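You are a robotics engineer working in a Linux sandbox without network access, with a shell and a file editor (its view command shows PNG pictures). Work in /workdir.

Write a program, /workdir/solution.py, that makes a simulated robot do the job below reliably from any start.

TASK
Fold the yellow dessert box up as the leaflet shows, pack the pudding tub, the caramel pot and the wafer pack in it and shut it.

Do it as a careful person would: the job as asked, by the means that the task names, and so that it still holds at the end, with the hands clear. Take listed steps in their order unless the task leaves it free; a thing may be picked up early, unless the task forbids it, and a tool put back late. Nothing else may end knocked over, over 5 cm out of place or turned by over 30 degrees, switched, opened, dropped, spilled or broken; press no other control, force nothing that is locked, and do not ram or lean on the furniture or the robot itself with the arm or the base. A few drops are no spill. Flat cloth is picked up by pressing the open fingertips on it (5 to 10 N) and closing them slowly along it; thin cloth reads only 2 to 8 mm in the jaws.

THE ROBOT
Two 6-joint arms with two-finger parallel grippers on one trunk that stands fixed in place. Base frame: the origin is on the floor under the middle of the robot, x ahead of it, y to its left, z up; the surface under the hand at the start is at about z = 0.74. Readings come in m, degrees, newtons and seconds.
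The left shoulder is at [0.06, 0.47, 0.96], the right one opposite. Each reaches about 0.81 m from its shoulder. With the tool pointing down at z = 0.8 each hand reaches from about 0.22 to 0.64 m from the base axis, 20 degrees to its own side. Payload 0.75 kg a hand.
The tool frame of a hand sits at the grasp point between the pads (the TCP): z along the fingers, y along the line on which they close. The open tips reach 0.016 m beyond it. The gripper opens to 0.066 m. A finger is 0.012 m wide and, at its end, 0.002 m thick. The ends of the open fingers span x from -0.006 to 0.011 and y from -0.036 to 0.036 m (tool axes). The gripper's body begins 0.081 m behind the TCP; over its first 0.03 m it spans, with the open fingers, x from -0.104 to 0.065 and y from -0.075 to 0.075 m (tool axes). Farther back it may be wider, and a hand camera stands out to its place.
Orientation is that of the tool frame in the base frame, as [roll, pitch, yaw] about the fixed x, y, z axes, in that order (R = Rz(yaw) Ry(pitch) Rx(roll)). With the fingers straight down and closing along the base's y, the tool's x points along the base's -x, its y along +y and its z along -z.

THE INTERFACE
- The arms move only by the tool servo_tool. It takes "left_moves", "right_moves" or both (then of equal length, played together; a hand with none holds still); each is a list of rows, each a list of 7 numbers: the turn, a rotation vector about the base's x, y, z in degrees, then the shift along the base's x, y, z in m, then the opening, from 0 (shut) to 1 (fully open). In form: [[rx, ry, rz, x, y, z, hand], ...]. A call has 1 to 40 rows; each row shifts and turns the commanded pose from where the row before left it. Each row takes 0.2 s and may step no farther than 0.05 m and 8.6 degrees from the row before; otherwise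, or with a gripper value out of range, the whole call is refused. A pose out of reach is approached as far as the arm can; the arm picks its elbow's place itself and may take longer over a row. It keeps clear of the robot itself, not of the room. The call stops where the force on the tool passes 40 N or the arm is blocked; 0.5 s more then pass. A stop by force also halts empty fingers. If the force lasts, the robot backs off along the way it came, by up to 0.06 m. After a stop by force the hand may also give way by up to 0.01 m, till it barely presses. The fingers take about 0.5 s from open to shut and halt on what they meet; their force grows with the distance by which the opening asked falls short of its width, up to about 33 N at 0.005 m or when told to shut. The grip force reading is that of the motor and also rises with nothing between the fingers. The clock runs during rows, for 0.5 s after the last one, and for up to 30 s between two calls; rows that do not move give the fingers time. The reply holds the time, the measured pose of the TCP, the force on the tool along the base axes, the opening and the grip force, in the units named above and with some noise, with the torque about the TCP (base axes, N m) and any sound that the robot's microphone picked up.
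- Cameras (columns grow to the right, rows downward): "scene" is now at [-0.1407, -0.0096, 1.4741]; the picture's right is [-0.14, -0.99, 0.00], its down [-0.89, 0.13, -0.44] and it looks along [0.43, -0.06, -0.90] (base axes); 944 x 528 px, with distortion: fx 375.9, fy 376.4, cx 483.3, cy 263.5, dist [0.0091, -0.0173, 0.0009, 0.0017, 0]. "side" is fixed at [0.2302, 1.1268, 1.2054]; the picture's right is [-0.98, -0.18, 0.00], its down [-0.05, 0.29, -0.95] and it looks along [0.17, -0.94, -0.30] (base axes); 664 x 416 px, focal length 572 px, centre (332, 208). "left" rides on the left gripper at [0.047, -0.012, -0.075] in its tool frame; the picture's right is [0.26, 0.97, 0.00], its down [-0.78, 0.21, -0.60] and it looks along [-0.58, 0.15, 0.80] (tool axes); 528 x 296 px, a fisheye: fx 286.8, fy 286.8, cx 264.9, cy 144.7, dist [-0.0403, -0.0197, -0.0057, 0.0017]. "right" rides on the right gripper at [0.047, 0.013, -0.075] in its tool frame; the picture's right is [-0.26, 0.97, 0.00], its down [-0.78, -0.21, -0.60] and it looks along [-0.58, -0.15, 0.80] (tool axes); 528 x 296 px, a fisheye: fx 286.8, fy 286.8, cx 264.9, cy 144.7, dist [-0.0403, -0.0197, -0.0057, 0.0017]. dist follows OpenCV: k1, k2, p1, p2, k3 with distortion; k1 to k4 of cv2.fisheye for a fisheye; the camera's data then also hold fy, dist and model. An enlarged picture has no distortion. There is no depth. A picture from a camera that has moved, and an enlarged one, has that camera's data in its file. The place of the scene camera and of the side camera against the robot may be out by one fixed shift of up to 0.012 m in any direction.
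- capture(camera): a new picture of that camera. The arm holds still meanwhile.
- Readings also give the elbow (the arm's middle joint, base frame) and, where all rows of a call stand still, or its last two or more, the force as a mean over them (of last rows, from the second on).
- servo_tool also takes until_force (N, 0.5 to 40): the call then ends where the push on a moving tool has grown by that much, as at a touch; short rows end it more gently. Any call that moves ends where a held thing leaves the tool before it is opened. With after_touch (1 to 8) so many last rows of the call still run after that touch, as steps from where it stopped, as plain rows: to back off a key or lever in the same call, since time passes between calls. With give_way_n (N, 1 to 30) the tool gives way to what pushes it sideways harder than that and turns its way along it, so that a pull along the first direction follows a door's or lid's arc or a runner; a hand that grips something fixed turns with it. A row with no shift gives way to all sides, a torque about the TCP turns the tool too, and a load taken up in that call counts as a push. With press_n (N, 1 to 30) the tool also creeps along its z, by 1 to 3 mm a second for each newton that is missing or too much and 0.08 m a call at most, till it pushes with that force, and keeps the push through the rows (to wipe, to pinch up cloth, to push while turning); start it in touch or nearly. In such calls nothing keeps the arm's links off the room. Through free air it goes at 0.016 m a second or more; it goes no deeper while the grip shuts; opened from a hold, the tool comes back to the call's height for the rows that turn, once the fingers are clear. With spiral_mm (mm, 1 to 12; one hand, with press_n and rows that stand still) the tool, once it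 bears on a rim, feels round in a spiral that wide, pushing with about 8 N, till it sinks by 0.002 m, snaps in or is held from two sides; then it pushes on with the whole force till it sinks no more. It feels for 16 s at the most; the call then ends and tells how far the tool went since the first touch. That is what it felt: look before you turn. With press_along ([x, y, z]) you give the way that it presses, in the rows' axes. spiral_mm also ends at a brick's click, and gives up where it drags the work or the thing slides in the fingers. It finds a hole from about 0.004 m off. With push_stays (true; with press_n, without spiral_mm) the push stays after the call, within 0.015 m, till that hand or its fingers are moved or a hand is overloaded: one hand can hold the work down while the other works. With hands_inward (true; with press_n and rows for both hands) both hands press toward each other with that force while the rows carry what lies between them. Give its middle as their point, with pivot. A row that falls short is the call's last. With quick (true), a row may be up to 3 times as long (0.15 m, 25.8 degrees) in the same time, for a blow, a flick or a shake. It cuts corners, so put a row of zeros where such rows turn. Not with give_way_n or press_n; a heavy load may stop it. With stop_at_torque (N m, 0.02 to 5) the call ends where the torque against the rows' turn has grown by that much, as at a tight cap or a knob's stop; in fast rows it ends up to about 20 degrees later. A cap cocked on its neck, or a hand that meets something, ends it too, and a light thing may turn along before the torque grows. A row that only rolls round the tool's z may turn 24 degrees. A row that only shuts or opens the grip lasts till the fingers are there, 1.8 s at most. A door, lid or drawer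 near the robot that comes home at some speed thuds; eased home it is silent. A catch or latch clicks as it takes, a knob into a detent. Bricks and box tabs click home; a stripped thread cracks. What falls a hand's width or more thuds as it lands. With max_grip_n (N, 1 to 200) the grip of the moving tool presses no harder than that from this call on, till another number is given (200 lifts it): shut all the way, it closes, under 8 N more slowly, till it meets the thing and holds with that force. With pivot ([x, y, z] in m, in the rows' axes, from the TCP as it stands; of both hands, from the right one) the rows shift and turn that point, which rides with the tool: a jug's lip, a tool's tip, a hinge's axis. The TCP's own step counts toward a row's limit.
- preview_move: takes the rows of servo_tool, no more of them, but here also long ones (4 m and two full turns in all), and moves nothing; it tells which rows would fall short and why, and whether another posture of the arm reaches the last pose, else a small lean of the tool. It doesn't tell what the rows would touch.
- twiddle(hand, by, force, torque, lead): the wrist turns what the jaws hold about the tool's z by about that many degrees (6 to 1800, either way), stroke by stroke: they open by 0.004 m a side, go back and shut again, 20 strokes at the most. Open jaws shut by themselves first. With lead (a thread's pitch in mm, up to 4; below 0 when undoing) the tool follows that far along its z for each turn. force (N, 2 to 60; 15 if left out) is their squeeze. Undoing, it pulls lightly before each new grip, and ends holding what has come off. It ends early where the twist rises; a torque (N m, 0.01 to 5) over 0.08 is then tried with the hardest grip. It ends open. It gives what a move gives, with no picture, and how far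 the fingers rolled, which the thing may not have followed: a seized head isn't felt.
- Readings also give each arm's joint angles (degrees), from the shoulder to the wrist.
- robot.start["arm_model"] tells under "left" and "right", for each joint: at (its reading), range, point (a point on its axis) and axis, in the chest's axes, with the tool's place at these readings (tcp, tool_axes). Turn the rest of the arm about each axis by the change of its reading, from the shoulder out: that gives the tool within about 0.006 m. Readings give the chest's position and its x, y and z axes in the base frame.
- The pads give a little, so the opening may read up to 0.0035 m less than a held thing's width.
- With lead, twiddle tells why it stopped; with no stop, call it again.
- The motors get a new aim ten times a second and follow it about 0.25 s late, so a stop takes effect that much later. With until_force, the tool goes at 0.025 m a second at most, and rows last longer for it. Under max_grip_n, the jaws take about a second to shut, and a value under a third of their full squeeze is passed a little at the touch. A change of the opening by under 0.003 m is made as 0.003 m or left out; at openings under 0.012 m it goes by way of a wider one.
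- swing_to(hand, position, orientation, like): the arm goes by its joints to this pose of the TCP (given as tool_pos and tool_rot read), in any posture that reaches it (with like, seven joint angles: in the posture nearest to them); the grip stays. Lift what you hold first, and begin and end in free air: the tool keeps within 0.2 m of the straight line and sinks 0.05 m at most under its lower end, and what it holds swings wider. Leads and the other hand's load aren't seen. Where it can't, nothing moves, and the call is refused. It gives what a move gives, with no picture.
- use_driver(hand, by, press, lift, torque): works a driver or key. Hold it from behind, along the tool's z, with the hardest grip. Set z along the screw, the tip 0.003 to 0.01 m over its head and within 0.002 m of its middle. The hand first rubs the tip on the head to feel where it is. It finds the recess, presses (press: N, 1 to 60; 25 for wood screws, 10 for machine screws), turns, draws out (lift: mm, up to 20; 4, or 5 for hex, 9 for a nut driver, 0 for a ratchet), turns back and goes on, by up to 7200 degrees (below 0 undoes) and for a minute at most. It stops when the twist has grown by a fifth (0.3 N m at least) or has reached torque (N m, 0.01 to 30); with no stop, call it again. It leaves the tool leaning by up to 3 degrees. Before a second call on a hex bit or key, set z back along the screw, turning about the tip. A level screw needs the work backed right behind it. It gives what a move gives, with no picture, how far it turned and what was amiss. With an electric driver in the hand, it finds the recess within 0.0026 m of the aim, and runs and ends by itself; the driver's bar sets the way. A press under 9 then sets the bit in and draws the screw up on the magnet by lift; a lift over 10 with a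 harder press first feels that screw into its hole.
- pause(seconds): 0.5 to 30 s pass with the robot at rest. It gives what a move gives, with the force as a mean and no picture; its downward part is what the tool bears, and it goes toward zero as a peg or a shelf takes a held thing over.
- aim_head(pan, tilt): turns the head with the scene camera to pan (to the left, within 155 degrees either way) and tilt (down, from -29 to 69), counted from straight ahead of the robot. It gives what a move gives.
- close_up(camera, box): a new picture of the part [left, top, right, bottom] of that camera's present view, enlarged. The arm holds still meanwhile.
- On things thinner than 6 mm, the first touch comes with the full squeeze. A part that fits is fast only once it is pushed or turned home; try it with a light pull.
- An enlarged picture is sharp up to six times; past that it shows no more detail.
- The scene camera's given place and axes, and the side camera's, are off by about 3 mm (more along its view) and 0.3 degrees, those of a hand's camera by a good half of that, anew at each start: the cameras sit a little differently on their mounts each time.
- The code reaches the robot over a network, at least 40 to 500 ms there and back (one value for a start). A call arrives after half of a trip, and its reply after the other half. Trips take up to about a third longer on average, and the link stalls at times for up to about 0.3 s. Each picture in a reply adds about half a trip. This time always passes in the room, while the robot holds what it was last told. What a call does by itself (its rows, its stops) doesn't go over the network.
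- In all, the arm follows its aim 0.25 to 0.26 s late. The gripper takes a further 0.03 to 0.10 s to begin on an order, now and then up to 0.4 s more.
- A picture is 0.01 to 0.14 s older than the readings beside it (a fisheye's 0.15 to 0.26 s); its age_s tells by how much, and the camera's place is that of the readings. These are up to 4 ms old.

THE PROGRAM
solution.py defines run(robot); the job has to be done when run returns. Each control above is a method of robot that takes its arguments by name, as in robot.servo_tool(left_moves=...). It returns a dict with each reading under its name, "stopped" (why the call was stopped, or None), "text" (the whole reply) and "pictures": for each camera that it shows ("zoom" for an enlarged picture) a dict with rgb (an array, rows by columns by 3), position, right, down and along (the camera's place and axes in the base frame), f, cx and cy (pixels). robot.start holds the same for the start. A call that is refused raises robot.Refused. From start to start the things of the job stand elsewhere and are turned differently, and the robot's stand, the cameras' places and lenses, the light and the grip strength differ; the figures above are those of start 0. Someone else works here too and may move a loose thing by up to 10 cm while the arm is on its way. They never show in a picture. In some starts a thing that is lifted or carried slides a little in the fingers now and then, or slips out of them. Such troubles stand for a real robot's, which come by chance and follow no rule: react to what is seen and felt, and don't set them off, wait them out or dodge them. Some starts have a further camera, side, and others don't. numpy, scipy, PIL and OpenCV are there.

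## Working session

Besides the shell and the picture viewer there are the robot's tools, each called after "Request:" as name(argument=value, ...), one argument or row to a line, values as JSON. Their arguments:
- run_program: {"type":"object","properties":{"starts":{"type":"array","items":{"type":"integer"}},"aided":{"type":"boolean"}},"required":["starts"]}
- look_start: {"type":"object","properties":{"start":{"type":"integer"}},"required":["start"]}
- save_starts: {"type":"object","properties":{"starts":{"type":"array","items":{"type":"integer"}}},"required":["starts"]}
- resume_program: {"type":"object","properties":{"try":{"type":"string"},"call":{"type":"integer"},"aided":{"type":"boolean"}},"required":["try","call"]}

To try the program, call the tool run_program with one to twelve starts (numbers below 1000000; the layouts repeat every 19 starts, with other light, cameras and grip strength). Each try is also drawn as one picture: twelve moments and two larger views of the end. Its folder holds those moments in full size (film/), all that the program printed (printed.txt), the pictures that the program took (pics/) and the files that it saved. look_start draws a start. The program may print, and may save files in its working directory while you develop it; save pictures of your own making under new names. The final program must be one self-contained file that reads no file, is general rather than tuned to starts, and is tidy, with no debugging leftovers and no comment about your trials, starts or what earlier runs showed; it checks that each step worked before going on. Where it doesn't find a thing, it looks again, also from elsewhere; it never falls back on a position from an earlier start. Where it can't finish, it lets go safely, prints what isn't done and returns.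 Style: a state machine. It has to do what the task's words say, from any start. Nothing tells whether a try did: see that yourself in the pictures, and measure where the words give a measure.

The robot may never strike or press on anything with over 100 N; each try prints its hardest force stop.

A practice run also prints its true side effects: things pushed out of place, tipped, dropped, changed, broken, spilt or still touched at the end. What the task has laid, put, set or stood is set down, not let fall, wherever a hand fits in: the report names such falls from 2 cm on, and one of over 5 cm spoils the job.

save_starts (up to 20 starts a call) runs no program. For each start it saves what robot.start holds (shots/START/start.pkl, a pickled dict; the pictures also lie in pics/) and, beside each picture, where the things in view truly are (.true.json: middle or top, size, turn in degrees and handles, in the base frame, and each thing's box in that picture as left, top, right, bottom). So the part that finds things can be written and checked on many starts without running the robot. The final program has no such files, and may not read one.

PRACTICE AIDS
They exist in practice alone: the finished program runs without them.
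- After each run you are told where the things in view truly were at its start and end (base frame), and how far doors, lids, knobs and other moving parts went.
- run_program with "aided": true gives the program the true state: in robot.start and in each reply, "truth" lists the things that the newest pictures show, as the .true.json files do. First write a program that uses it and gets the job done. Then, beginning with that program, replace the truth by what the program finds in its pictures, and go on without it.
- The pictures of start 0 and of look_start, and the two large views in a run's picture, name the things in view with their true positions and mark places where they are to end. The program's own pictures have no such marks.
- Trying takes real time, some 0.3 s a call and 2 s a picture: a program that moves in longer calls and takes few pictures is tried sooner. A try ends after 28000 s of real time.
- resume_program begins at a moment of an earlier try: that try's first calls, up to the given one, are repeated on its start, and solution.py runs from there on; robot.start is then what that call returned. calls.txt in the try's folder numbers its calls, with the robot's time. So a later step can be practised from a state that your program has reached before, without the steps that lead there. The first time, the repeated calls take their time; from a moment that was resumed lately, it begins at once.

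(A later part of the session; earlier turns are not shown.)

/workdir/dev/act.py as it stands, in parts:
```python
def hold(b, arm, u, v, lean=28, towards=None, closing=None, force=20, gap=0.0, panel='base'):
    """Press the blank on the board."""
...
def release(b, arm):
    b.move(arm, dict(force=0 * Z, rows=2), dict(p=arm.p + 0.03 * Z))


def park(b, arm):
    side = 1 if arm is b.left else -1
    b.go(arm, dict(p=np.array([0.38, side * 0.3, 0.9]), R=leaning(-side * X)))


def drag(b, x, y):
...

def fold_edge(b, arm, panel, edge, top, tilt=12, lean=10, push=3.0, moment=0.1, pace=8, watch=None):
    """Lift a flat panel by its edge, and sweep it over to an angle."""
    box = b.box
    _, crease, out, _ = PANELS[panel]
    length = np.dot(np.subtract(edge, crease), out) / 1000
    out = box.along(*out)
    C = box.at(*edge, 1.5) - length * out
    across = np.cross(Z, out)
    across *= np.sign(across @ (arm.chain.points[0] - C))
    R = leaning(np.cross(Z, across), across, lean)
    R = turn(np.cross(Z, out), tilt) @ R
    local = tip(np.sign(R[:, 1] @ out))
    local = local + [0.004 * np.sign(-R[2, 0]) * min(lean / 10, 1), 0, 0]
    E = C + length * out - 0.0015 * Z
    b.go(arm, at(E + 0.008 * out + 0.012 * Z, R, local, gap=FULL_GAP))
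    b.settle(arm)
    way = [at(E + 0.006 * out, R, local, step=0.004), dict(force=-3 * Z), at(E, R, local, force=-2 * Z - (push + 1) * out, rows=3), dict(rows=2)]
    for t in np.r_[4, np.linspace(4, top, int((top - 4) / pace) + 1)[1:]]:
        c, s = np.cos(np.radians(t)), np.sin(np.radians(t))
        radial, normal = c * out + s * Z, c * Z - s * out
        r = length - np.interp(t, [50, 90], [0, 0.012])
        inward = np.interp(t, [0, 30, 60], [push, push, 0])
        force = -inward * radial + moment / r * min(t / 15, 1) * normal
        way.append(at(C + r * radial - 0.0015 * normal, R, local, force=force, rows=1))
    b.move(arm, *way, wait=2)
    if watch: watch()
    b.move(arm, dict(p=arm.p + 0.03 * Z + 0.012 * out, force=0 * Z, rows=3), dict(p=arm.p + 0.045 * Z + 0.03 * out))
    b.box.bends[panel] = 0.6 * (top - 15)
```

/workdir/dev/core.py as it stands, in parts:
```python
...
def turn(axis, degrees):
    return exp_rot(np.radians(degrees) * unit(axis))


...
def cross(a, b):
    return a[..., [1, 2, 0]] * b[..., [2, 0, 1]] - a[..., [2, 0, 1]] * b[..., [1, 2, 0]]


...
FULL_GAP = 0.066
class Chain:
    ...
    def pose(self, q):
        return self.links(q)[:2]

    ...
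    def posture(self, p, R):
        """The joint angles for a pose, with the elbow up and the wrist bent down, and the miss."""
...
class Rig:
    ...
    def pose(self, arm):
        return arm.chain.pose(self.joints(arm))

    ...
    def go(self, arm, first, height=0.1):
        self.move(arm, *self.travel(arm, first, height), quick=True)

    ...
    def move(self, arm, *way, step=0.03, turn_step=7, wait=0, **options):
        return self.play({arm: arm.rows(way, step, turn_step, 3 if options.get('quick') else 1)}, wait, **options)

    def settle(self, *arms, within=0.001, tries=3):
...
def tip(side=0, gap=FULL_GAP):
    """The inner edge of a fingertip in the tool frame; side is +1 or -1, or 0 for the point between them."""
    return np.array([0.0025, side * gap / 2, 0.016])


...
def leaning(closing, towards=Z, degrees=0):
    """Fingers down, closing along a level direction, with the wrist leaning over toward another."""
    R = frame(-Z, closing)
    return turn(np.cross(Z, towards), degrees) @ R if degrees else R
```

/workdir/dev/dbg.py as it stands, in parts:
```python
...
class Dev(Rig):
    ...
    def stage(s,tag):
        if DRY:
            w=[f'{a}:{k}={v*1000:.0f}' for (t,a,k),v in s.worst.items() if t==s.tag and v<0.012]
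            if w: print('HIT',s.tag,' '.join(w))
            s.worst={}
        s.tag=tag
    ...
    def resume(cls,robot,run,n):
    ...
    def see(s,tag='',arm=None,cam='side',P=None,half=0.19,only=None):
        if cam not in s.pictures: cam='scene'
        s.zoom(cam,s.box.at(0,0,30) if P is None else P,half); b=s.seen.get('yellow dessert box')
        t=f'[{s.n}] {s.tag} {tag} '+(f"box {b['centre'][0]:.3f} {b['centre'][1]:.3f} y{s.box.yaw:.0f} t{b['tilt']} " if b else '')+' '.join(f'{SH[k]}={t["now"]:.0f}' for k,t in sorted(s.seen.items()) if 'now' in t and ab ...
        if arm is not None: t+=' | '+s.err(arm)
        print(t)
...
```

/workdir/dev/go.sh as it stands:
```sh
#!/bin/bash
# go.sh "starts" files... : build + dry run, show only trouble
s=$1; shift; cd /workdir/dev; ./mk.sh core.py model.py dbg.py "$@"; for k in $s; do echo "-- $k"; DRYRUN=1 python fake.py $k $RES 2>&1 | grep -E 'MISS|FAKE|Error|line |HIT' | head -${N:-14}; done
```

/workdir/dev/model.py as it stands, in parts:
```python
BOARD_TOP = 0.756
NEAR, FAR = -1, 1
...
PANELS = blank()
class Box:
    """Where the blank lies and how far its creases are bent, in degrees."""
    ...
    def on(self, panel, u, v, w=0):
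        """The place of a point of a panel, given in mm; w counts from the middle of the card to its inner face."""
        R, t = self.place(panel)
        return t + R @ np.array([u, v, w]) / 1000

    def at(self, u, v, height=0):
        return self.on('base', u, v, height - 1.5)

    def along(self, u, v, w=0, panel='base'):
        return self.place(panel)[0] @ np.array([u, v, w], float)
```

Request:
run_program(
  starts=[0,3,6],
  aided=true,
)

```text
start 0: the program ran to its end; ended at 44 s after 23 calls; force stops 0; side effects: gift box is still touched; picture: runs/023_start0/film.png
truly, at the start (base frame, m): yellow dessert box middle [0.397, -0.026, 0.757], turned 180.0 degrees; pudding tub middle [0.434, 0.217, 0.772], turned -55.0 degrees; yellow dessert box inside top [0.397, -0.028, 0.759], turned 180.0 degrees; caramel pot middle [0.306, 0.31, 0.772], turned 4.0 degrees; wafer pack middle [0.524, 0.146, 0.772], turned -74.0 degrees; yellow dessert box back wall middle [0.396, -0.117, 0.757], turned to -0.0 degrees (shut 90.0, open 0.0); yellow dessert box right back ear middle [0.28, -0.115, 0.757], turned to 0.0 degrees (shut 90.0, open 0.0); yellow dessert box inner wall middle [0.398, 0.119, 0.757], turned to 0.0 degrees (shut 90.0, open 0.0); yellow dessert box right side middle [0.281, -0.025, 0.757], turned to 0.0 degrees (shut 90.0, open 0.0); yellow dessert box wall top middle [0.398, 0.092, 0.757], turned to -0.0 degrees (shut 90.0, open 0.0); white prep board middle [0.397, -0.028, 0.748], turned -90.0 degrees; yellow dessert box right lid wing middle [0.29, -0.204, 0.757], turned to 0.0 degrees (shut 90.0, open 0.0); yellow dessert box lid middle [0.395, -0.202, 0.757], turned to 0.0 degrees (shut 90.0, open 0.0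); yellow dessert box right front ear middle [0.282, 0.067, 0.757], turned to -0.0 degrees (shut 90.0, open 0.0); yellow dessert box front wall middle [0.397, 0.065, 0.757], turned to -0.0 degrees (shut 90.0, open 0.0); yellow dessert box left back ear middle [0.511, -0.117, 0.757], turned to 0.0 degrees (shut 90.0, open 0.0)
truly, at the end (base frame, m): yellow dessert box middle [0.411, -0.115, 0.757], turned -180.0 degrees; pudding tub middle [0.432, 0.216, 0.772], turned -56.0 degrees; yellow dessert box inside top [0.411, -0.117, 0.759], turned -180.0 degrees; caramel pot middle [0.306, 0.31, 0.772], turned 4.0 degrees; wafer pack middle [0.522, 0.145, 0.772], turned -74.0 degrees; white prep board middle [0.394, -0.028, 0.748], turned -91.0 degrees; yellow dessert box front wall middle [0.41, -0.025, 0.758], turned to 0.0 degrees (shut 90.0, open 0.0); yellow dessert box wall top middle [0.41, 0.003, 0.758], turned to 0.0 degrees (shut 90.0, open 0.0); yellow dessert box right front ear middle [0.295, -0.023, 0.758], turned to 0.0 degrees (shut 90.0, open 0.0); yellow dessert box inner wall middle [0.41, 0.03, 0.758], turned to 0.0 degrees (shut 90.0, open 0.0); yellow dessert box right side middle [0.295, -0.116, 0.758], turned to 0.0 degrees (shut 90.0, open 0.0); yellow dessert box left back ear middle [0.526, -0.205, 0.758], turned to 0.0 degrees (shut 90.0, open 0.0); yellow dessert box left side middle [0.526, -0.115, 0.758], turned to 0.0 degrees (shut 90.0, open 0.0); yellow dessert box back wall middle [0.411, -0.206, 0.757], turned to 0.0 degrees (shut 90.0, open 0.0); yellow dessert box left front ear middle [0.526, -0.022, 0.758], turned to 0.0 degrees (shut 90.0, open 0.0); yellow dessert box right back ear middle [0.296, -0.206, 0.758], turned to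 0.0 degrees (shut 90.0, open 0.0)
truly, parts that move: yellow dessert box back wall turns from 90 (shut) to 0 (open) degrees: -0 at the start, -0 to -0 on the way, 0 at the end; yellow dessert box right back ear turns from 90 (shut) to 0 (open) degrees: 0 at the start, 0 to 0 on the way, 0 at the end; yellow dessert box inner wall turns from 90 (shut) to 0 (open) degrees: 0 at the start, 0 to 0 on the way, 0 at the end; yellow dessert box right side turns from 90 (shut) to 0 (open) degrees: 0 at the start, 0 to 0 on the way, 0 at the end; yellow dessert box wall top turns from 90 (shut) to 0 (open) degrees: -0 at the start, -0 to -0 on the way, 0 at the end; yellow dessert box right lid wing turns from 90 (shut) to 0 (open) degrees: 0 at the start, 0 to 0 on the way, 0 at the end; yellow dessert box lid turns from 90 (shut) to 0 (open) degrees: 0 at the start, 0 to 0 on the way, -0 at the end; yellow dessert box right front ear turns from 90 (shut) to 0 (open) degrees: -0 at the start, -0 to -0 on the way, 0 at the end
[5] drag  box 0.413 -0.116 y0 t0 
[13] side-1 top box 0.414 -0.115 y1 t0  | e[ 8 -4  3] r[ 0 -1  0] F[-7 -5  1] g66.0/0
[15] side-1 rest box 0.414 -0.115 y1 t0 
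[21] side1 top box 0.411 -0.115 y0 t0  | e[-9  1 -5] r[0 1 1] F[ 5  4 -4] g66.0/0
[23] side1 rest box 0.411 -0.115 y0 t0

start 3: the program ran to its end; ended at 45 s after 23 calls; force stops 0; side effects: gift box is still touched; picture: runs/023_start3/film.png
truly, at the start (base frame, m): yellow dessert box middle [0.445, -0.038, 0.757], turned -179.0 degrees; pudding tub middle [0.307, 0.147, 0.772], turned -135.0 degrees; yellow dessert box inside top [0.445, -0.04, 0.759], turned -179.0 degrees; caramel pot middle [0.568, 0.239, 0.772], turned 138.0 degrees; wafer pack middle [0.409, 0.225, 0.772], turned 167.0 degrees; yellow dessert box right side middle [0.329, -0.039, 0.757], turned to 0.0 degrees (shut 90.0, open 0.0); yellow dessert box right back ear middle [0.33, -0.13, 0.757], turned to 0.0 degrees (shut 90.0, open 0.0); yellow dessert box back wall middle [0.446, -0.129, 0.757], turned to -0.0 degrees (shut 90.0, open 0.0); yellow dessert box right front ear middle [0.328, 0.053, 0.757], turned to -0.0 degrees (shut 90.0, open 0.0); white prep board middle [0.445, -0.04, 0.748], turned -89.0 degrees; yellow dessert box right lid wing middle [0.342, -0.218, 0.757], turned to 0.0 degrees (shut 90.0, open 0.0); yellow dessert box front wall middle [0.444, 0.053, 0.757], turned to -0.0 degrees (shut 90.0, open 0.0); yellow dessert box wall top middle [0.444, 0.08, 0.757], turned to -0.0 degrees (shut 90.0, open 0.0); yellow dessert box lid middle [0.447, -0.214, 0.757], turned to 0.0 degrees (shut 90.0, open 0.0); yellow dessert box inner wall middle [0.443, 0.107, 0.757], turned to 0.0 degrees (shut 90.0, open 0.0); yellow dessert box left side middle [0.561, -0.037, 0.757], turned to 0.0 degrees (shut 90.0, open 0.0)
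truly, at the end (base frame, m): yellow dessert box middle [0.415, -0.115, 0.757], turned -175.0 degrees; pudding tub middle [0.307, 0.147, 0.772], turned -135.0 degrees; yellow dessert box inside top [0.415, -0.116, 0.759], turned -175.0 degrees; caramel pot middle [0.568, 0.239, 0.772], turned 138.0 degrees; wafer pack middle [0.409, 0.225, 0.772], turned 167.0 degrees; yellow dessert box front wall middle [0.407, -0.024, 0.758], turned to 0.0 degrees (shut 90.0, open 0.0); white prep board middle [0.445, -0.04, 0.748], turned -89.0 degrees; yellow dessert box wall top middle [0.404, 0.003, 0.758], turned to 0.0 degrees (shut 90.0, open 0.0); yellow dessert box right side middle [0.314, -0.124, 0.78], turned to 67.0 degrees (shut 90.0, open 0.0); yellow dessert box right front ear middle [0.306, -0.032, 0.78], turned to 0.0 degrees (shut 90.0, open 0.0); yellow dessert box inner wall middle [0.402, 0.03, 0.758], turned to 0.0 degrees (shut 90.0, open 0.0); yellow dessert box left back ear middle [0.538, -0.194, 0.758], turned to 0.0 degrees (shut 90.0, open 0.0); yellow dessert box left side middle [0.53, -0.104, 0.757], turned to -0.0 degrees (shut 90.0, open 0.0); yellow dessert box back wall middle [0.423, -0.205, 0.757], turned to -0.0 degrees (shut 90.0, open 0.0); yellow dessert box left front ear middle [0.522, -0.012, 0.757], turned to 0.0 degrees (shut 90.0, open 0.0); yellow dessert box right back ear middle [0.323, -0.214, 0.78], turned to 0.0 degrees (shut 90.0, open 0.0)
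truly, parts that move: yellow dessert box right side turns from 90 (shut) to 0 (open) degrees: 0 at the start, 0 to 130.6 on the way, 67 at the end; yellow dessert box right back ear turns from 90 (shut) to 0 (open) degrees: 0 at the start, 0 to 0 on the way, 0 at the end; yellow dessert box back wall turns from 90 (shut) to 0 (open) degrees: -0 at the start, -0 to -0 on the way, -0 at the end; yellow dessert box right front ear turns from 90 (shut) to 0 (open) degrees: -0 at the start, -0 to -0 on the way, 0 at the end; yellow dessert box right lid wing turns from 90 (shut) to 0 (open) degrees: 0 at the start, 0 to 0 on the way, 0 at the end; yellow dessert box front wall turns from 90 (shut) to 0 (open) degrees: -0 at the start, -0 to -0 on the way, 0 at the end; yellow dessert box wall top turns from 90 (shut) to 0 (open) degrees: -0 at the start, -0 to -0 on the way, 0 at the end; yellow dessert box lid turns from 90 (shut) to 0 (open) degrees: 0 at the start, 0 to 0 on the way, 0 at the end
[5] drag  box 0.416 -0.117 y5 t0 
[13] side-1 top box 0.415 -0.115 y5 t0 Sn=131 | e[1 0 1] r[0 0 0] F[-8 -4  5] g66.0/0
[15] side-1 rest box 0.415 -0.115 y5 t0 Sn=67
[21] side1 top box 0.415 -0.115 y5 t0 Sn=67 | e[-7  3 -2] r[0 1 1] F[ 6  4 -5] g66.0/0
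[23] side1 rest box 0.415 -0.115 y5 t0 Sn=67

start 6: the program ran to its end; ended at 47 s after 24 calls; force stops 1, the hardest at 40 N; side effects: gift box is still touched; picture: runs/023_start6/film.png
truly, at the start (base frame, m): yellow dessert box middle [0.497, -0.063, 0.757], turned -180.0 degrees; pudding tub middle [0.426, 0.154, 0.772], turned -130.0 degrees; yellow dessert box inside top [0.497, -0.064, 0.759], turned -180.0 degrees; caramel pot middle [0.588, 0.296, 0.772], turned 57.0 degrees; wafer pack middle [0.445, 0.28, 0.772], turned -143.0 degrees; yellow dessert box right side middle [0.381, -0.063, 0.757], turned to 0.0 degrees (shut 90.0, open 0.0); yellow dessert box right front ear middle [0.381, 0.029, 0.757], turned to -0.0 degrees (shut 90.0, open 0.0); yellow dessert box right back ear middle [0.382, -0.153, 0.757], turned to 0.0 degrees (shut 90.0, open 0.0); white prep board middle [0.497, -0.064, 0.748], turned -90.0 degrees; yellow dessert box front wall middle [0.496, 0.028, 0.757], turned to -0.0 degrees (shut 90.0, open 0.0); yellow dessert box wall top middle [0.496, 0.056, 0.757], turned to -0.0 degrees (shut 90.0, open 0.0); yellow dessert box back wall middle [0.497, -0.153, 0.757], turned to -0.0 degrees (shut 90.0, open 0.0); yellow dessert box inner wall middle [0.496, 0.083, 0.757], turned to 0.0 degrees (shut 90.0, open 0.0); yellow dessert box right lid wing middle [0.392, -0.242, 0.757], turned to 0.0 degrees (shut 90.0, open 0.0); yellow dessert box lid middle [0.497, -0.239, 0.757], turned to 0.0 degrees (shut 90.0, open 0.0); yellow dessert box left side middle [0.612, -0.062, 0.757], turned to 0.0 degrees (shut 90.0, open 0.0)
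truly, at the end (base frame, m): yellow dessert box middle [0.441, -0.112, 0.757], turned -175.0 degrees; pudding tub middle [0.426, 0.154, 0.772], turned -130.0 degrees; yellow dessert box inside top [0.441, -0.113, 0.759], turned -175.0 degrees; caramel pot middle [0.587, 0.296, 0.772], turned 57.0 degrees; wafer pack middle [0.445, 0.28, 0.772], turned -143.0 degrees; yellow dessert box front wall middle [0.433, -0.021, 0.758], turned to 0.0 degrees (shut 90.0, open 0.0); yellow dessert box wall top middle [0.431, 0.006, 0.758], turned to 0.0 degrees (shut 90.0, open 0.0); white prep board middle [0.497, -0.064, 0.748], turned -90.0 degrees; yellow dessert box right side middle [0.341, -0.12, 0.78], turned to 68.6 degrees (shut 90.0, open 0.0); yellow dessert box right front ear middle [0.333, -0.027, 0.78], turned to 0.0 degrees (shut 90.0, open 0.0); yellow dessert box inner wall middle [0.429, 0.033, 0.758], turned to 0.0 degrees (shut 90.0, open 0.0); yellow dessert box left side middle [0.556, -0.102, 0.757], turned to -0.0 degrees (shut 90.0, open 0.0); yellow dessert box left back ear middle [0.563, -0.192, 0.758], turned to 0.1 degrees (shut 90.0, open 0.0); yellow dessert box back wall middle [0.448, -0.202, 0.757], turned to -0.0 degrees (shut 90.0, open 0.0); yellow dessert box left front ear middle [0.548, -0.01, 0.758], turned to 0.0 degrees (shut 90.0, open 0.0); yellow dessert box right back ear middle [0.348, -0.209, 0.78], turned to 0.0 degrees (shut 90.0, open 0.0)
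truly, parts that move: yellow dessert box right side turns from 90 (shut) to 0 (open) degrees: 0 at the start, 0 to 132.6 on the way, 68.6 at the end; yellow dessert box right front ear turns from 90 (shut) to 0 (open) degrees: -0 at the start, -0 to -0 on the way, 0 at the end; yellow dessert box right back ear turns from 90 (shut) to 0 (open) degrees: 0 at the start, 0 to 0 on the way, 0 at the end; yellow dessert box front wall turns from 90 (shut) to 0 (open) degrees: -0 at the start, -0 to -0 on the way, 0 at the end; yellow dessert box wall top turns from 90 (shut) to 0 (open) degrees: -0 at the start, -0 to -0 on the way, 0 at the end; yellow dessert box back wall turns from 90 (shut) to 0 (open) degrees: -0 at the start, -0 to -0 on the way, -0 at the end; yellow dessert box inner wall turns from 90 (shut) to 0 (open) degrees: 0 at the start, 0 to 0 on the way, 0 at the end; yellow dessert box right lid wing turns from 90 (shut) to 0 (open) degrees: 0 at the start, 0 to 0 on the way, 0 at the end
[5] drag  box 0.441 -0.114 y4 t0 
[14] side-1 top box 0.440 -0.111 y5 t0 Sn=133 | e[0 0 1] r[ 0 -1  1] F[-9 -4  4] g65.9/0
[16] side-1 rest box 0.440 -0.111 y5 t0 Sn=69
MISS right 0.0492 [ 26.  70.  17.  23.  92. 113.]
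STOP stopped in row 2 (right hand): the force on the tool passed its limit at 40 N (the readings are from after the stop); the commanded pose is now the measured one []
MISS right 0.0416 [ 26.  70.  21.  23.  89. 112.]
MISS right 0.0416 [ 26.  70.  21.  23.  89. 112.]
MISS right 0.0028 [ 26.  70.  28.  23.  86. 110.]
MISS right 0.0028 [ 26.  70.  28.  23.  86. 110.]
[22] side1 top box 0.441 -0.111 y5 t0 Sn=69 | e[-1 10  1] r[0 1 1] F[14  7 -4] g65.9/0
[24] side1 rest box 0.441 -0.112 y5 t0 Sn=69
```

```bash
cd /workdir/runs; cat 022_start0/printed.txt | cut -c1-150; echo; cat 021_start0/printed.txt | cut -c1-150 | head -40
```

```text
hold e[-1 -1  3] r[ 3 -5 -4] F[ 1 -8 24] g39.9/0
[10] push 8 5 box 0.405 -0.021 y2 t0  | e[ 7 -1  2] r[-1 -2  2] F[-16 -10   6] g66.0/0
[12]  t 4 box 0.405 -0.021 y2 t0  | e[ 7 -1 -1] r[-1 -2  2] F[-6  5 -7] g66.0/0
[14]  t 9 box 0.405 -0.021 y2 t0 Sn=6 | e[ 6 -1 -1] r[-1 -2  2] F[-10   0  -6] g66.0/0
[16]  t 14 box 0.405 -0.021 y2 t0 Sn=10 | e[ 6 -1 -1] r[-1 -2  2] F[-8  3 -9] g66.0/0
[18]  t 22 box 0.405 -0.020 y2 t0  | e[ 38 -14   6] r[-1 -4 -1] F[ 0  0 -5] g66.0/0
[25] push 0 5 box 0.410 -0.017 y4 t0  | e[ 4 -1  2] r[-1 -3  2] F[-14  -5   9] g66.0/0
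[27]  t 4 box 0.411 -0.017 y4 t0  | e[ 4 -1 -2] r[-1 -3  2] F[-8  3 -5] g66.0/0
[29]  t 9 box 0.411 -0.017 y4 t0 Sn=4 | e[ 4 -2 -2] r[-1 -3  2] F[-8  3 -8] g66.0/0
[31]  t 14 box 0.411 -0.017 y4 t0 Sn=9 | e[ 4 -2 -3] r[-1 -3  2] F[-8  2 -8] g66.0/0
[33]  t 22 box 0.411 -0.017 y4 t0 Sn=16 | e[ 3 -2 -3] r[-1 -3  2] F[-9  1 -8] g66.0/0
[39] push 15 3 box 0.411 -0.017 y4 t0  | e[-1  1  2] r[ 0 -1  1] F[-14  -9   8] g66.0/1
[41]  t 4 box 0.411 -0.017 y4 t0 Sn=2 | e[-1  0 -1] r[-1 -1  1] F[-6  6 -6] g66.0/0
[43]  t 9 box 0.411 -0.017 y4 t0 Sn=6 | e[-2  0 -1] r[-1 -1  1] F[-10  -2  -7] g66.0/0
[45]  t 14 box 0.411 -0.017 y4 t0 Sn=11 | e[-2  1 -2] r[-1 -1  2] F[-9 -2 -6] g66.0/0
[47]  t 22 box 0.411 -0.017 y4 t0 Sn=17 | e[-3  1 -3] r[-1 -1  1] F[-8  1 -8] g66.0/1

 sq e[-2  0  0] r[ 0  1 -1] F[-4 -5 19] g51.5/8
[8] sq 10 pr 14 n 3 box 0.371 -0.019 y-3 t0  | e[-4 -1 -6] r[-2 -4  3] F[-7 -2 17] g29.7/0
[10]  rest box 0.376 -0.018 y-3 t0 
 sq e[-15   4   2] r[0 1 0] F[-7  0 22] g0.0/26
STOP None ["right hand out of reach, approached as far as the arm can: row 2 (row 2: the arm would meet the robot's body; short by 0.014 m and 6.0 deg
[18] sq 15 pr 18 n 3 box 0.384 -0.013 y-4 t0 BEn=1 | e[-70  41  25] r[  2  -6 -18] F[-5 -8  4] g0.0/25
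STOP None ["right hand out of reach, approached as far as the arm can: row 1 (row 1: the arm would meet the robot's body; short by 0.038 m and 4.0 deg
[20]  rest box 0.384 -0.013 y-4 t0 BEn=1
 sq e[-8  6  2] r[0 1 0] F[-7 -2 20] g0.0/26
[29] sq 10 pr 14 n 3 box 0.405 -0.009 y-3 t0 BEn=1 | e[0 4 1] r[ 0 -2  2] F[-9  6 23] g0.0/25
[31]  rest box 0.410 -0.007 y-2 t0 BEn=1
 sq e[-1 -1  1] r[ 0  1 -1] F[-5 -5 23] g53.1/12
[39] sq 15 pr 18 n 3 box 0.408 -0.005 y-3 t0 BEn=1 | e[ 7 -7 -9] r[-1 -3  3] F[-7  3 16] g17.8/0
[41]  rest box 0.413 -0.003 y-3 t0 BEn=1
hold e[-1 -3  3] r[ 1 -2 -2] F[-2 -3 21] g39.3/0
MISS swing right 0.0783 [ 35.  70.   4.  28.  87. -48.]
MISS right 0.1516 [ 35.  70.   2.  28.  88. -49.]
MISS right 0.1601 [ 35.  70.   2.  28.  88. -49.]
MISS right 0.1601 [ 35.  70.   2.  28.  88. -49.]
MISS right 0.1571 [ 35.  70.   2.  28.  89. -48.]
push e[-192 -132   95] r[-3 -8 -1] F[-2 -1  2] g40.6/0
MISS right 0.133 [ 35.  70.   2.  28.  92. -46.]
MISS right 0.1171 [ 36.  70.   2.  28.  97. -43.]
[55] two 5 box 0.417 0.001 y-3 t0 BEn=1 | e[-189 -152   53] r[-9 -3 -3] F[1 2 0] g40.6/0
MISS right 0.0891 [ 34.  70.  13.  28.  81. -52.]
[57] rest box 0.417 0.001 y-3 t0 BEn=1
MISS right 0.0809 [ 35.  70.  16.  29.  75. -55.]
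STOP None ["right hand out of reach, approached as far as the arm can: row 6 (row 6: the arm would meet the robot's body; short by 0.018 m and 1.0 deg
STOP None ["right hand out of reach, approached as far as the arm can: row 1 (row 1: the arm would meet the robot's body; short by 0.026 m and 8.0 deg
STOP None ["right hand out of reach, approached as far as the arm can: row 9 (row 9: the arm would meet the robot's body; short by 0.022 m and 8.0 deg
MISS right 0.0845 [ 35.  70.  17.  29.  74. -55.]
MISS right 0.0845 [ 35.  70.  17.  29.  74. -55.]
MISS right 0.0644 [ 35.  70.  21.  29.  73. -56.]
push e[-379 -371  176] r[21 38  4] F[-5  3  0] g40.6/0
MISS right 0.0226 [ 35.  70.  24.  29.  73. -56.]
[64] two 8 box 0.417 0.001 y-3 t0 BEn=1 | e[-355 -356  143] r[18 44 -2] F[-6  0  1] g40.6/0
MISS right 0.0793 [ 34.  70.  21.  29.  76. -54.]
STOP None ["right hand out of reach, approached as far as the arm can: row 3 (row 3: the arm would meet the robot's body; short by 0.009 m and 3.0 deg
[66] rest box 0.417 0.001 y-3 t0 BEn=1
```

```bash
cd /workdir/dev
python - <<'EOF'
s=open('act.py').read()
s=s[:s.index('def fold_edge')]
s+='''def hook_pose(arm, out, place, tilt, lean, gap=FULL_GAP):
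    """Tool axes, and the lowest corner of the outer pad, for hooking an edge that faces out."""
    across = np.cross(Z, out)
    across *= np.sign(across @ (arm.chain.points[0] - place))
    R = turn(np.cross(Z, out), tilt) @ leaning(np.cross(Z, across), across, lean)
    if abs(arm.chain.posture(place, R)[0][5]) > np.radians(165):
        R = R @ turn(Z, 180)
    return R, tip(np.sign(R[:, 1] @ out), gap) + [0.004 * np.sign(-R[2, 0]) * min(lean / 10, 1), 0, 0]


def scoop(b, arm, panel, edge, top, tilt=12, lean=10, push=3.0, moment=0.1, pace=8, under=0.012, watch=None, back=False, reach=None, gap=FULL_GAP):
    """Hook a panel's edge and swing it up about its crease; the edge is a point in the world."""
    box = b.box
    parent, crease, out, _ = PANELS[panel]
    out = box.along(*out)
    C = box.at(*crease, 1.5)
    axis = np.cross(out, Z)
    C = C + axis * ((edge - C) @ axis)
    length, start = np.linalg.norm(edge - C), np.degrees(np.arctan2((edge - C)[2], (edge - C) @ out))
    if start > 90:
        out, start = -out, 180 - start
    R, local = hook_pose(arm, out, edge, tilt, lean, gap)
    floor = BOARD_TOP - under
    E = np.r_[edge[:2], max(edge[2] - 0.012, floor)]
    depth = edge[2] - E[2]
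    b.go(arm, at(edge + 0.012 * out + 0.012 * Z, R, local, gap=gap))
    b.settle(arm, within=0.0015)
    way = [at(E + 0.008 * out, R, local, step=0.008, force=-2 * Z), at(E, R, local, force=-Z - push * out, rows=3), dict(rows=1)]
    arc = []
    for t in np.linspace(start, top, int((top - start) / pace) + 2)[1:]:
        c, s = np.cos(np.radians(t)), np.sin(np.radians(t))
        radial, normal = c * out + s * Z, c * Z - s * out
        r = length - np.interp(t, [60, 90], [0, length - (reach or length - 0.012)])
        force = -np.interp(t, [0, 30, 60], [push, push, 0]) * radial + moment / r * min((t - start) / 15, 1) * normal
        arc.append(at(C + r * radial - np.interp(t, [60, 90], [depth, 0]) * Z - np.interp(t, [60, 90], [0, 0.0015]) * normal, R, local, force=force, rows=1))
    b.move(arm, *way, *arc, wait=2)
    if watch: watch()
    if back:
        b.move(arm, *arc[-2::-1], at(E, R, local, force=-out), at(E + 0.012 * out, R, local, force=0 * Z), dict(p=E - R @ local + 0.015 * out + 0.04 * Z))
    else:
        b.move(arm, dict(p=arm.p + 0.012 * out + (0.03 * Z if top > 90 else 0), force=0 * Z, rows=3), dict(p=arm.p + 0.045 * Z + 0.03 * out))
    b.box.bends[panel] = 0.6 * (top - 15)
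'''
open('act.py','w').write(s)
EOF
cat > e15.py <<'EOF'
def run(robot):
    b=Dev(robot); A=b.right; H=b.left
    b.stage('drag'); drag(b,b.box.x-0.038,-0.09); b.see()
    b.stage('pin'); hold(b,A,118,-133,lean=0,closing=(0,1),gap=0.064)
    b.stage('book'); scoop(b,H,('side',1),b.box.on(('side',-1),-139.7,30),36,lean=20,moment=0.25,pace=4,back=True,watch=lambda:b.see('top',H))
    b.see('down'); release(b,A); b.see('free'); park(b,A)
    b.stage('hold'); hold(b,H,-20,40)
    # friction lifts at the lid end
    b.stage('lid')
    for k in range(3):
        scoop(b,A,'back',b.box.on('flap',0,-277.4),9,tilt=(10,0,20)[k],lean=0,under=0,moment=0.12,pace=2,back=True,watch=lambda:b.see('top',A,only='B L Fl'))
    for s in NEAR,FAR:
        b.stage(f'side{s}'); scoop(b,A,('side',s),b.box.on(('side',s),s*139.7,-38),130,lean=10 if s<0 else 22,under=0.01 if s<0 else 0,watch=lambda:b.see('top',A,only='Sn Sf'))
    b.see('rest')
    b.stage('')
EOF
./go.sh "3" act.py e15.py
```

```text
-- 3
HIT book l:deck=3
HIT side-1 r:deck=7 r:wrist=7
HIT side1 r:hand=2 r:lim=11
```

```bash
cd /workdir/dev; sed -i 's/np.radians(165)/np.radians(171)/' act.py; sed -i 's/else 22/else 18/' e15.py; ./go.sh "3" act.py e15.py
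```

```text
-- 3
HIT book l:deck=3
HIT side-1 r:deck=7 r:wrist=6
HIT side1 r:reach=12 r:lim=10
```

Request:
run_program(
  starts=[3],
  aided=true,
)

```text
start 3: the program ran to its end; ended at 105 s after 49 calls; force stops 0; side effects: gift box is still touched; picture: runs/024_start3/film.png
truly, at the start (base frame, m): yellow dessert box middle [0.445, -0.038, 0.757], turned -179.0 degrees; pudding tub middle [0.307, 0.147, 0.772], turned -135.0 degrees; yellow dessert box inside top [0.445, -0.04, 0.759], turned -179.0 degrees; caramel pot middle [0.568, 0.239, 0.772], turned 138.0 degrees; wafer pack middle [0.409, 0.225, 0.772], turned 167.0 degrees; yellow dessert box right side middle [0.329, -0.039, 0.757], turned to 0.0 degrees (shut 90.0, open 0.0); yellow dessert box right back ear middle [0.33, -0.13, 0.757], turned to 0.0 degrees (shut 90.0, open 0.0); yellow dessert box back wall middle [0.446, -0.129, 0.757], turned to -0.0 degrees (shut 90.0, open 0.0); yellow dessert box right front ear middle [0.328, 0.053, 0.757], turned to -0.0 degrees (shut 90.0, open 0.0); white prep board middle [0.445, -0.04, 0.748], turned -89.0 degrees; yellow dessert box right lid wing middle [0.342, -0.218, 0.757], turned to 0.0 degrees (shut 90.0, open 0.0); yellow dessert box front wall middle [0.444, 0.053, 0.757], turned to -0.0 degrees (shut 90.0, open 0.0); yellow dessert box wall top middle [0.444, 0.08, 0.757], turned to -0.0 degrees (shut 90.0, open 0.0); yellow dessert box lid middle [0.447, -0.214, 0.757], turned to 0.0 degrees (shut 90.0, open 0.0); yellow dessert box inner wall middle [0.443, 0.107, 0.757], turned to 0.0 degrees (shut 90.0, open 0.0); yellow dessert box left side middle [0.561, -0.037, 0.757], turned to 0.0 degrees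 (shut 90.0, open 0.0)
truly, at the end (base frame, m): yellow dessert box middle [0.413, -0.084, 0.757], turned -179.0 degrees; pudding tub middle [0.307, 0.147, 0.772], turned -135.0 degrees; yellow dessert box inside top [0.413, -0.085, 0.759], turned -179.0 degrees; caramel pot middle [0.568, 0.239, 0.772], turned 138.0 degrees; wafer pack middle [0.409, 0.225, 0.772], turned 167.0 degrees; yellow dessert box front wall middle [0.411, 0.007, 0.757], turned to 0.0 degrees (shut 90.0, open 0.0); white prep board middle [0.445, -0.04, 0.748], turned -89.0 degrees; yellow dessert box wall top middle [0.411, 0.034, 0.758], turned to -0.0 degrees (shut 90.0, open 0.0); yellow dessert box right front ear middle [0.31, 0.007, 0.78], turned to -0.0 degrees (shut 90.0, open 0.0); yellow dessert box left side middle [0.512, -0.082, 0.78], turned to 69.5 degrees (shut 90.0, open 0.0); yellow dessert box left back ear middle [0.514, -0.172, 0.78], turned to -0.5 degrees (shut 90.0, open 0.0); yellow dessert box right side middle [0.312, -0.085, 0.78], turned to 67.5 degrees (shut 90.0, open 0.0); yellow dessert box inner wall middle [0.41, 0.061, 0.758], turned to -0.0 degrees (shut 90.0, open 0.0); yellow dessert box back wall middle [0.414, -0.174, 0.758], turned to 0.1 degrees (shut 90.0, open 0.0); yellow dessert box left front ear middle [0.511, 0.01, 0.78], turned to -0.3 degrees (shut 90.0, open 0.0); yellow dessert box right back ear middle [0.313, -0.176, 0.78], turned to 0.0 degrees (shut 90.0, open 0.0)
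truly, parts that move: yellow dessert box right side turns from 90 (shut) to 0 (open) degrees: 0 at the start, 0 to 131.6 on the way, 67.5 at the end; yellow dessert box right back ear turns from 90 (shut) to 0 (open) degrees: 0 at the start, 0 to 0 on the way, 0 at the end; yellow dessert box back wall turns from 90 (shut) to 0 (open) degrees: -0 at the start, -0 to 4.5 on the way, 0.1 at the end; yellow dessert box right front ear turns from 90 (shut) to 0 (open) degrees: -0 at the start, -0 to -0 on the way, -0 at the end; yellow dessert box right lid wing turns from 90 (shut) to 0 (open) degrees: 0 at the start, 0 to 0.1 on the way, 0.1 at the end; yellow dessert box front wall turns from 90 (shut) to 0 (open) degrees: -0 at the start, -0 to -0 on the way, 0 at the end; yellow dessert box wall top turns from 90 (shut) to 0 (open) degrees: -0 at the start, -0 to -0 on the way, -0 at the end; yellow dessert box lid turns from 90 (shut) to 0 (open) degrees: 0 at the start, -0.1 to 6.2 on the way, -0.1 at the end
[4] drag  box 0.408 -0.089 y4 t0 
[11] book top box 0.433 -0.083 y1 t32 B=3 BEf=4 Wf=28 Sf=30 L=3 Sn=9 | e[11  7 -2] r[ 1 -1  0] F[-6  4 -4] g66.0/0
[13] book down box 0.415 -0.083 y1 t3 Wf=2 Sf=3 Sn=1
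[15] book free box 0.412 -0.085 y1 t0 Wf=7 Sf=8
[23] lid top box 0.412 -0.084 y1 t0 B=4 L=6 | e[0 1 1] r[1 0 0] F[ 0 -7 -4] g65.3/3
[29] lid top box 0.413 -0.084 y1 t0  | e[ 0 16  4] r[2 0 0] F[ 3  1 -5] g66.0/0
[36] lid top box 0.413 -0.084 y1 t0  | e[-4 13  4] r[1 0 0] F[ 0 -2 -6] g66.0/0
[41] side-1 top box 0.413 -0.084 y1 t0 Sf=8 Sn=132 | e[ 2 -3  0] r[0 0 0] F[-10  -6   4] g66.0/0
[47] side1 top box 0.413 -0.084 y1 t0 Sf=134 Sn=68 | e[-4  3 -1] r[0 1 0] F[14  8 -2] g66.0/0
[49] side1 rest box 0.413 -0.084 y1 t0 Sf=70 Sn=68
```

```bash
cd /workdir/dev; sed -n 15,22p ../runs/024_start3/calls.txt; cat > e16.py <<'EOF'
def run(robot):
    b=Dev.resume(robot,'024_start3',19); A=b.right; H=b.left
    def where(R,lo,E,out):
        p,R=b.pose(A); d=p+R@lo-E; return f'({d@out*1000:.1f},{d[2]*1000:.1f})'
    def trial(panel,edge,tilt,down,keep,push,rise):
        out=b.box.along(*PANELS[panel][2]); E=b.box.on(panel,*edge,-1.5); R,lo=hook_pose(A,out,E,tilt,0)
        b.go(A,at(E+0.005*out+0.01*Z,R,lo,gap=FULL_GAP),height=0.04); b.settle(A,within=0.0015)
        b.move(A,at(E+0.004*out,R,lo,step=0.005),dict(force=-down*Z)); t=where(R,lo,E,out)
        b.move(A,at(E,R,lo,force=-keep*Z-(push+keep*0.6)*out,rows=4)); t+=where(R,lo,E,out)
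        b.move(A,dict(force=-push*out,rows=2)); t+=where(R,lo,E,out)
        b.move(A,at(E+rise*Z-rise**2/0.1*out*(panel!='flap'),R,lo,step=0.004,force=-push*out+Z)); t+=where(R,lo,E,out)
        b.see(f'{tilt} {down} {keep} {push} {t}',only='B L Sn')
        b.move(A,at(E+rise*Z+0.015*out,R,lo,force=0*Z))
    b.stage('')
    for tilt,down,keep,push in ((10,10,4,3),(0,10,4,3),(20,10,4,3),(10,10,7,3),(10,10,4,1.5),(30,10,4,3),(5,10,2,2),(10,10,4,3)):
        trial('flap',(0,-277.4),tilt,down,keep,push,0.025)
EOF
RES="024_start3 19" ./go.sh "3" act.py e16.py
```

```text
15 28.3 s close_up
16 31.7 s servo_tool
17 36.9 s servo_tool
18 38.8 s servo_tool
19 42.8 s servo_tool
20 43.8 s servo_tool
21 44.7 s servo_tool
22 48.1 s servo_tool
-- 3
```

Request:
resume_program(
  try="024_start3",
  call=19,
  aided=true,
)

```text
start 3: the program ran to its end; ended at 144 s after 76 calls; force stops 0; side effects: gift box is still touched; picture: runs/025_start3/film.png
truly, at the start (base frame, m): yellow dessert box middle [0.445, -0.038, 0.757], turned -179.0 degrees; pudding tub middle [0.307, 0.147, 0.772], turned -135.0 degrees; yellow dessert box inside top [0.445, -0.04, 0.759], turned -179.0 degrees; caramel pot middle [0.568, 0.239, 0.772], turned 138.0 degrees; wafer pack middle [0.409, 0.225, 0.772], turned 167.0 degrees; yellow dessert box right side middle [0.329, -0.039, 0.757], turned to 0.0 degrees (shut 90.0, open 0.0); yellow dessert box right back ear middle [0.33, -0.13, 0.757], turned to 0.0 degrees (shut 90.0, open 0.0); yellow dessert box back wall middle [0.446, -0.129, 0.757], turned to -0.0 degrees (shut 90.0, open 0.0); yellow dessert box right front ear middle [0.328, 0.053, 0.757], turned to -0.0 degrees (shut 90.0, open 0.0); white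 prep board middle [0.445, -0.04, 0.748], turned -89.0 degrees; yellow dessert box right lid wing middle [0.342, -0.218, 0.757], turned to 0.0 degrees (shut 90.0, open 0.0); yellow dessert box front wall middle [0.444, 0.053, 0.757], turned to -0.0 degrees (shut 90.0, open 0.0); yellow dessert box wall top middle [0.444, 0.08, 0.757], turned to -0.0 degrees (shut 90.0, open 0.0); yellow dessert box lid middle [0.447, -0.214, 0.757], turned to 0.0 degrees (shut 90.0, open 0.0); yellow dessert box inner wall middle [0.443, 0.107, 0.757], turned to 0.0 degrees (shut 90.0, open 0.0); yellow dessert box left side middle [0.561, -0.037, 0.757], turned to 0.0 degrees (shut 90.0, open 0.0)
truly, at the end (base frame, m): yellow dessert box middle [0.414, -0.083, 0.757], turned -178.0 degrees; pudding tub middle [0.307, 0.147, 0.772], turned -135.0 degrees; yellow dessert box inside top [0.414, -0.084, 0.759], turned -178.0 degrees; caramel pot middle [0.568, 0.239, 0.772], turned 138.0 degrees; wafer pack middle [0.409, 0.225, 0.772], turned 167.0 degrees; yellow dessert box front wall middle [0.411, 0.008, 0.758], turned to 0.0 degrees (shut 90.0, open 0.0); white prep board middle [0.445, -0.04, 0.748], turned -89.0 degrees; yellow dessert box lid flap middle [0.421, -0.34, 0.758], turned to 0.3 degrees (shut 90.0, open 0.0); yellow dessert box wall top middle [0.41, 0.035, 0.758], turned to -0.0 degrees (shut 90.0, open 0.0); yellow dessert box inner wall middle [0.409, 0.062, 0.758], turned to -0.0 degrees (shut 90.0, open 0.0); yellow dessert box right front ear middle [0.295, 0.006, 0.758], turned to -0.0 degrees (shut 90.0, open 0.0); yellow dessert box right side middle [0.298, -0.086, 0.758], turned to 0.9 degrees (shut 90.0, open 0.0); yellow dessert box lid middle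 [0.419, -0.259, 0.758], turned to -0.1 degrees (shut 90.0, open 0.0); yellow dessert box back wall middle [0.416, -0.173, 0.758], turned to 0.1 degrees (shut 90.0, open 0.0); yellow dessert box left front ear middle [0.526, 0.013, 0.761], turned to 0.0 degrees (shut 90.0, open 0.0); yellow dessert box left side middle [0.529, -0.079, 0.761], turned to 7.9 degrees (shut 90.0, open 0.0)
truly, parts that move: yellow dessert box right side turns from 90 (shut) to 0 (open) degrees: 0 at the start, 0 to 8.8 on the way, 0.9 at the end; yellow dessert box right back ear turns from 90 (shut) to 0 (open) degrees: 0 at the start, 0 to 0 on the way, 0 at the end; yellow dessert box back wall turns from 90 (shut) to 0 (open) degrees: -0 at the start, -0 to 4.1 on the way, 0.1 at the end; yellow dessert box right front ear turns from 90 (shut) to 0 (open) degrees: -0 at the start, -0 to -0 on the way, -0 at the end; yellow dessert box right lid wing turns from 90 (shut) to 0 (open) degrees: 0 at the start, 0 to 0.1 on the way, 0.1 at the end; yellow dessert box front wall turns from 90 (shut) to 0 (open) degrees: -0 at the start, -0 to -0 on the way, 0 at the end; yellow dessert box wall top turns from 90 (shut) to 0 (open) degrees: -0 at the start, -0 to -0 on the way, -0 at the end; yellow dessert box lid turns from 90 (shut) to 0 (open) degrees: 0 at the start, -0.1 to 5.2 on the way, -0.1 at the end
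[27]  10 10 4 3 (5.0,-0.2)(-1.5,0.3)(-1.7,0.6)(-3.7,28.5) box 0.412 -0.084 y1 t0 B=4 L=5
[37]  0 10 4 3 (8.8,-10.2)(-24.0,-8.5)(-16.1,-7.7)(-16.8,23.2) box 0.412 -0.084 y1 t0 
[47]  20 10 4 3 (5.3,0.2)(-1.6,1.0)(-1.2,0.8)(-4.1,29.6) box 0.413 -0.083 y1 t0 B=4 L=5
[57]  10 10 7 3 (10.7,-8.0)(-31.8,-5.3)(-17.1,-6.3)(-17.6,26.1) box 0.413 -0.083 y1 t0 
[67]  10 10 4 1.5 (4.8,-0.1)(-0.5,0.0)(-0.7,0.0)(-2.5,27.0) box 0.413 -0.083 y1 t0 B=4 L=4
[76]  30 10 4 3 (13.2,-12.3)(-23.6,-5.7)(-19.7,-6.0)(-19.1,28.3) box 0.413 -0.083 y1 t0 
[85]  5 10 2 2 (5.6,-0.6)(-0.6,-0.0)(-1.0,-0.0)(-2.7,26.7) box 0.414 -0.083 y2 t0 B=4 L=4
[94]  10 10 4 3 (8.3,-9.5)(-25.1,-7.6)(-17.2,-6.4)(-19.2,25.9) box 0.414 -0.083 y2 t0
```

```bash
cd /workdir/dev; cat > e16.py <<'EOF'
def run(robot):
    b=Dev(robot); A=b.right; H=b.left
    b.stage('drag'); drag(b,0.43,-0.11); park(b,A); b.see()
    b.stage('hold'); hold(b,H,-20,40)
    def where(R,lo,E,out):
        p,R=b.pose(A); d=p+R@lo-E; return f'({d@out*1000:.1f},{d@np.cross(Z,out)*1000:.1f},{d[2]*1000:.1f})'
    def trial(s,tilt,lean,keep,push,ang,step):
        box=Box(b.box.x,b.box.y,b.box.yaw); out=box.along(s,0); E=box.at(s*139.7,-38,0); R,lo=hook_pose(A,out,E,tilt,lean)
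        b.go(A,at(E+0.005*out+0.01*Z,R,lo,gap=FULL_GAP),height=0.04); b.settle(A,within=0.0015)
        b.move(A,at(E+0.004*out,R,lo,step=0.005),dict(force=-10*Z)); t=where(R,lo,E,out)
        b.move(A,at(E,R,lo,force=-keep*Z-(push+keep*0.6)*out,rows=4),dict(force=-push*out,rows=2)); t+=where(R,lo,E,out)
        arc=lambda a: E+0.048*(np.sin(np.radians(a))*Z+(np.cos(np.radians(a))-1)*out)
        b.move(A,*[at(arc(a),R,lo,rows=1,force=-push*out+min(a/15,1)*2*Z) for a in np.arange(step,ang+1,step)]); t+=where(R,lo,arc(ang),out)
        b.see(f'{s} t{tilt} l{lean} p{push} {t}',only='Sf Sn')
        b.move(A,at(arc(ang)+0.015*out,R,lo,force=0*Z))
    b.stage('t')
    for a in ((-1,10,0,3,3,12,3),(-1,10,10,3,3,12,3),(-1,0,0,3,3,12,3),(-1,10,0,3,4.5,12,3),(-1,10,0,3,3,16,4),(-1,10,0,3,3,28,4),(1,8,18,3,3,12,3),(1,0,18,3,3,12,3),(1,8,10,3,3,12,3),(1,8,18,3,4.5,12,3),(1,8,18,3,3,28,4)):
        trial(*a)
    b.see(); b.stage('')
EOF
./go.sh "3" act.py e16.py
```

```text
-- 3
HIT t r:hand=0 r:reach=3 r:lim=4 r:wrist=9
```

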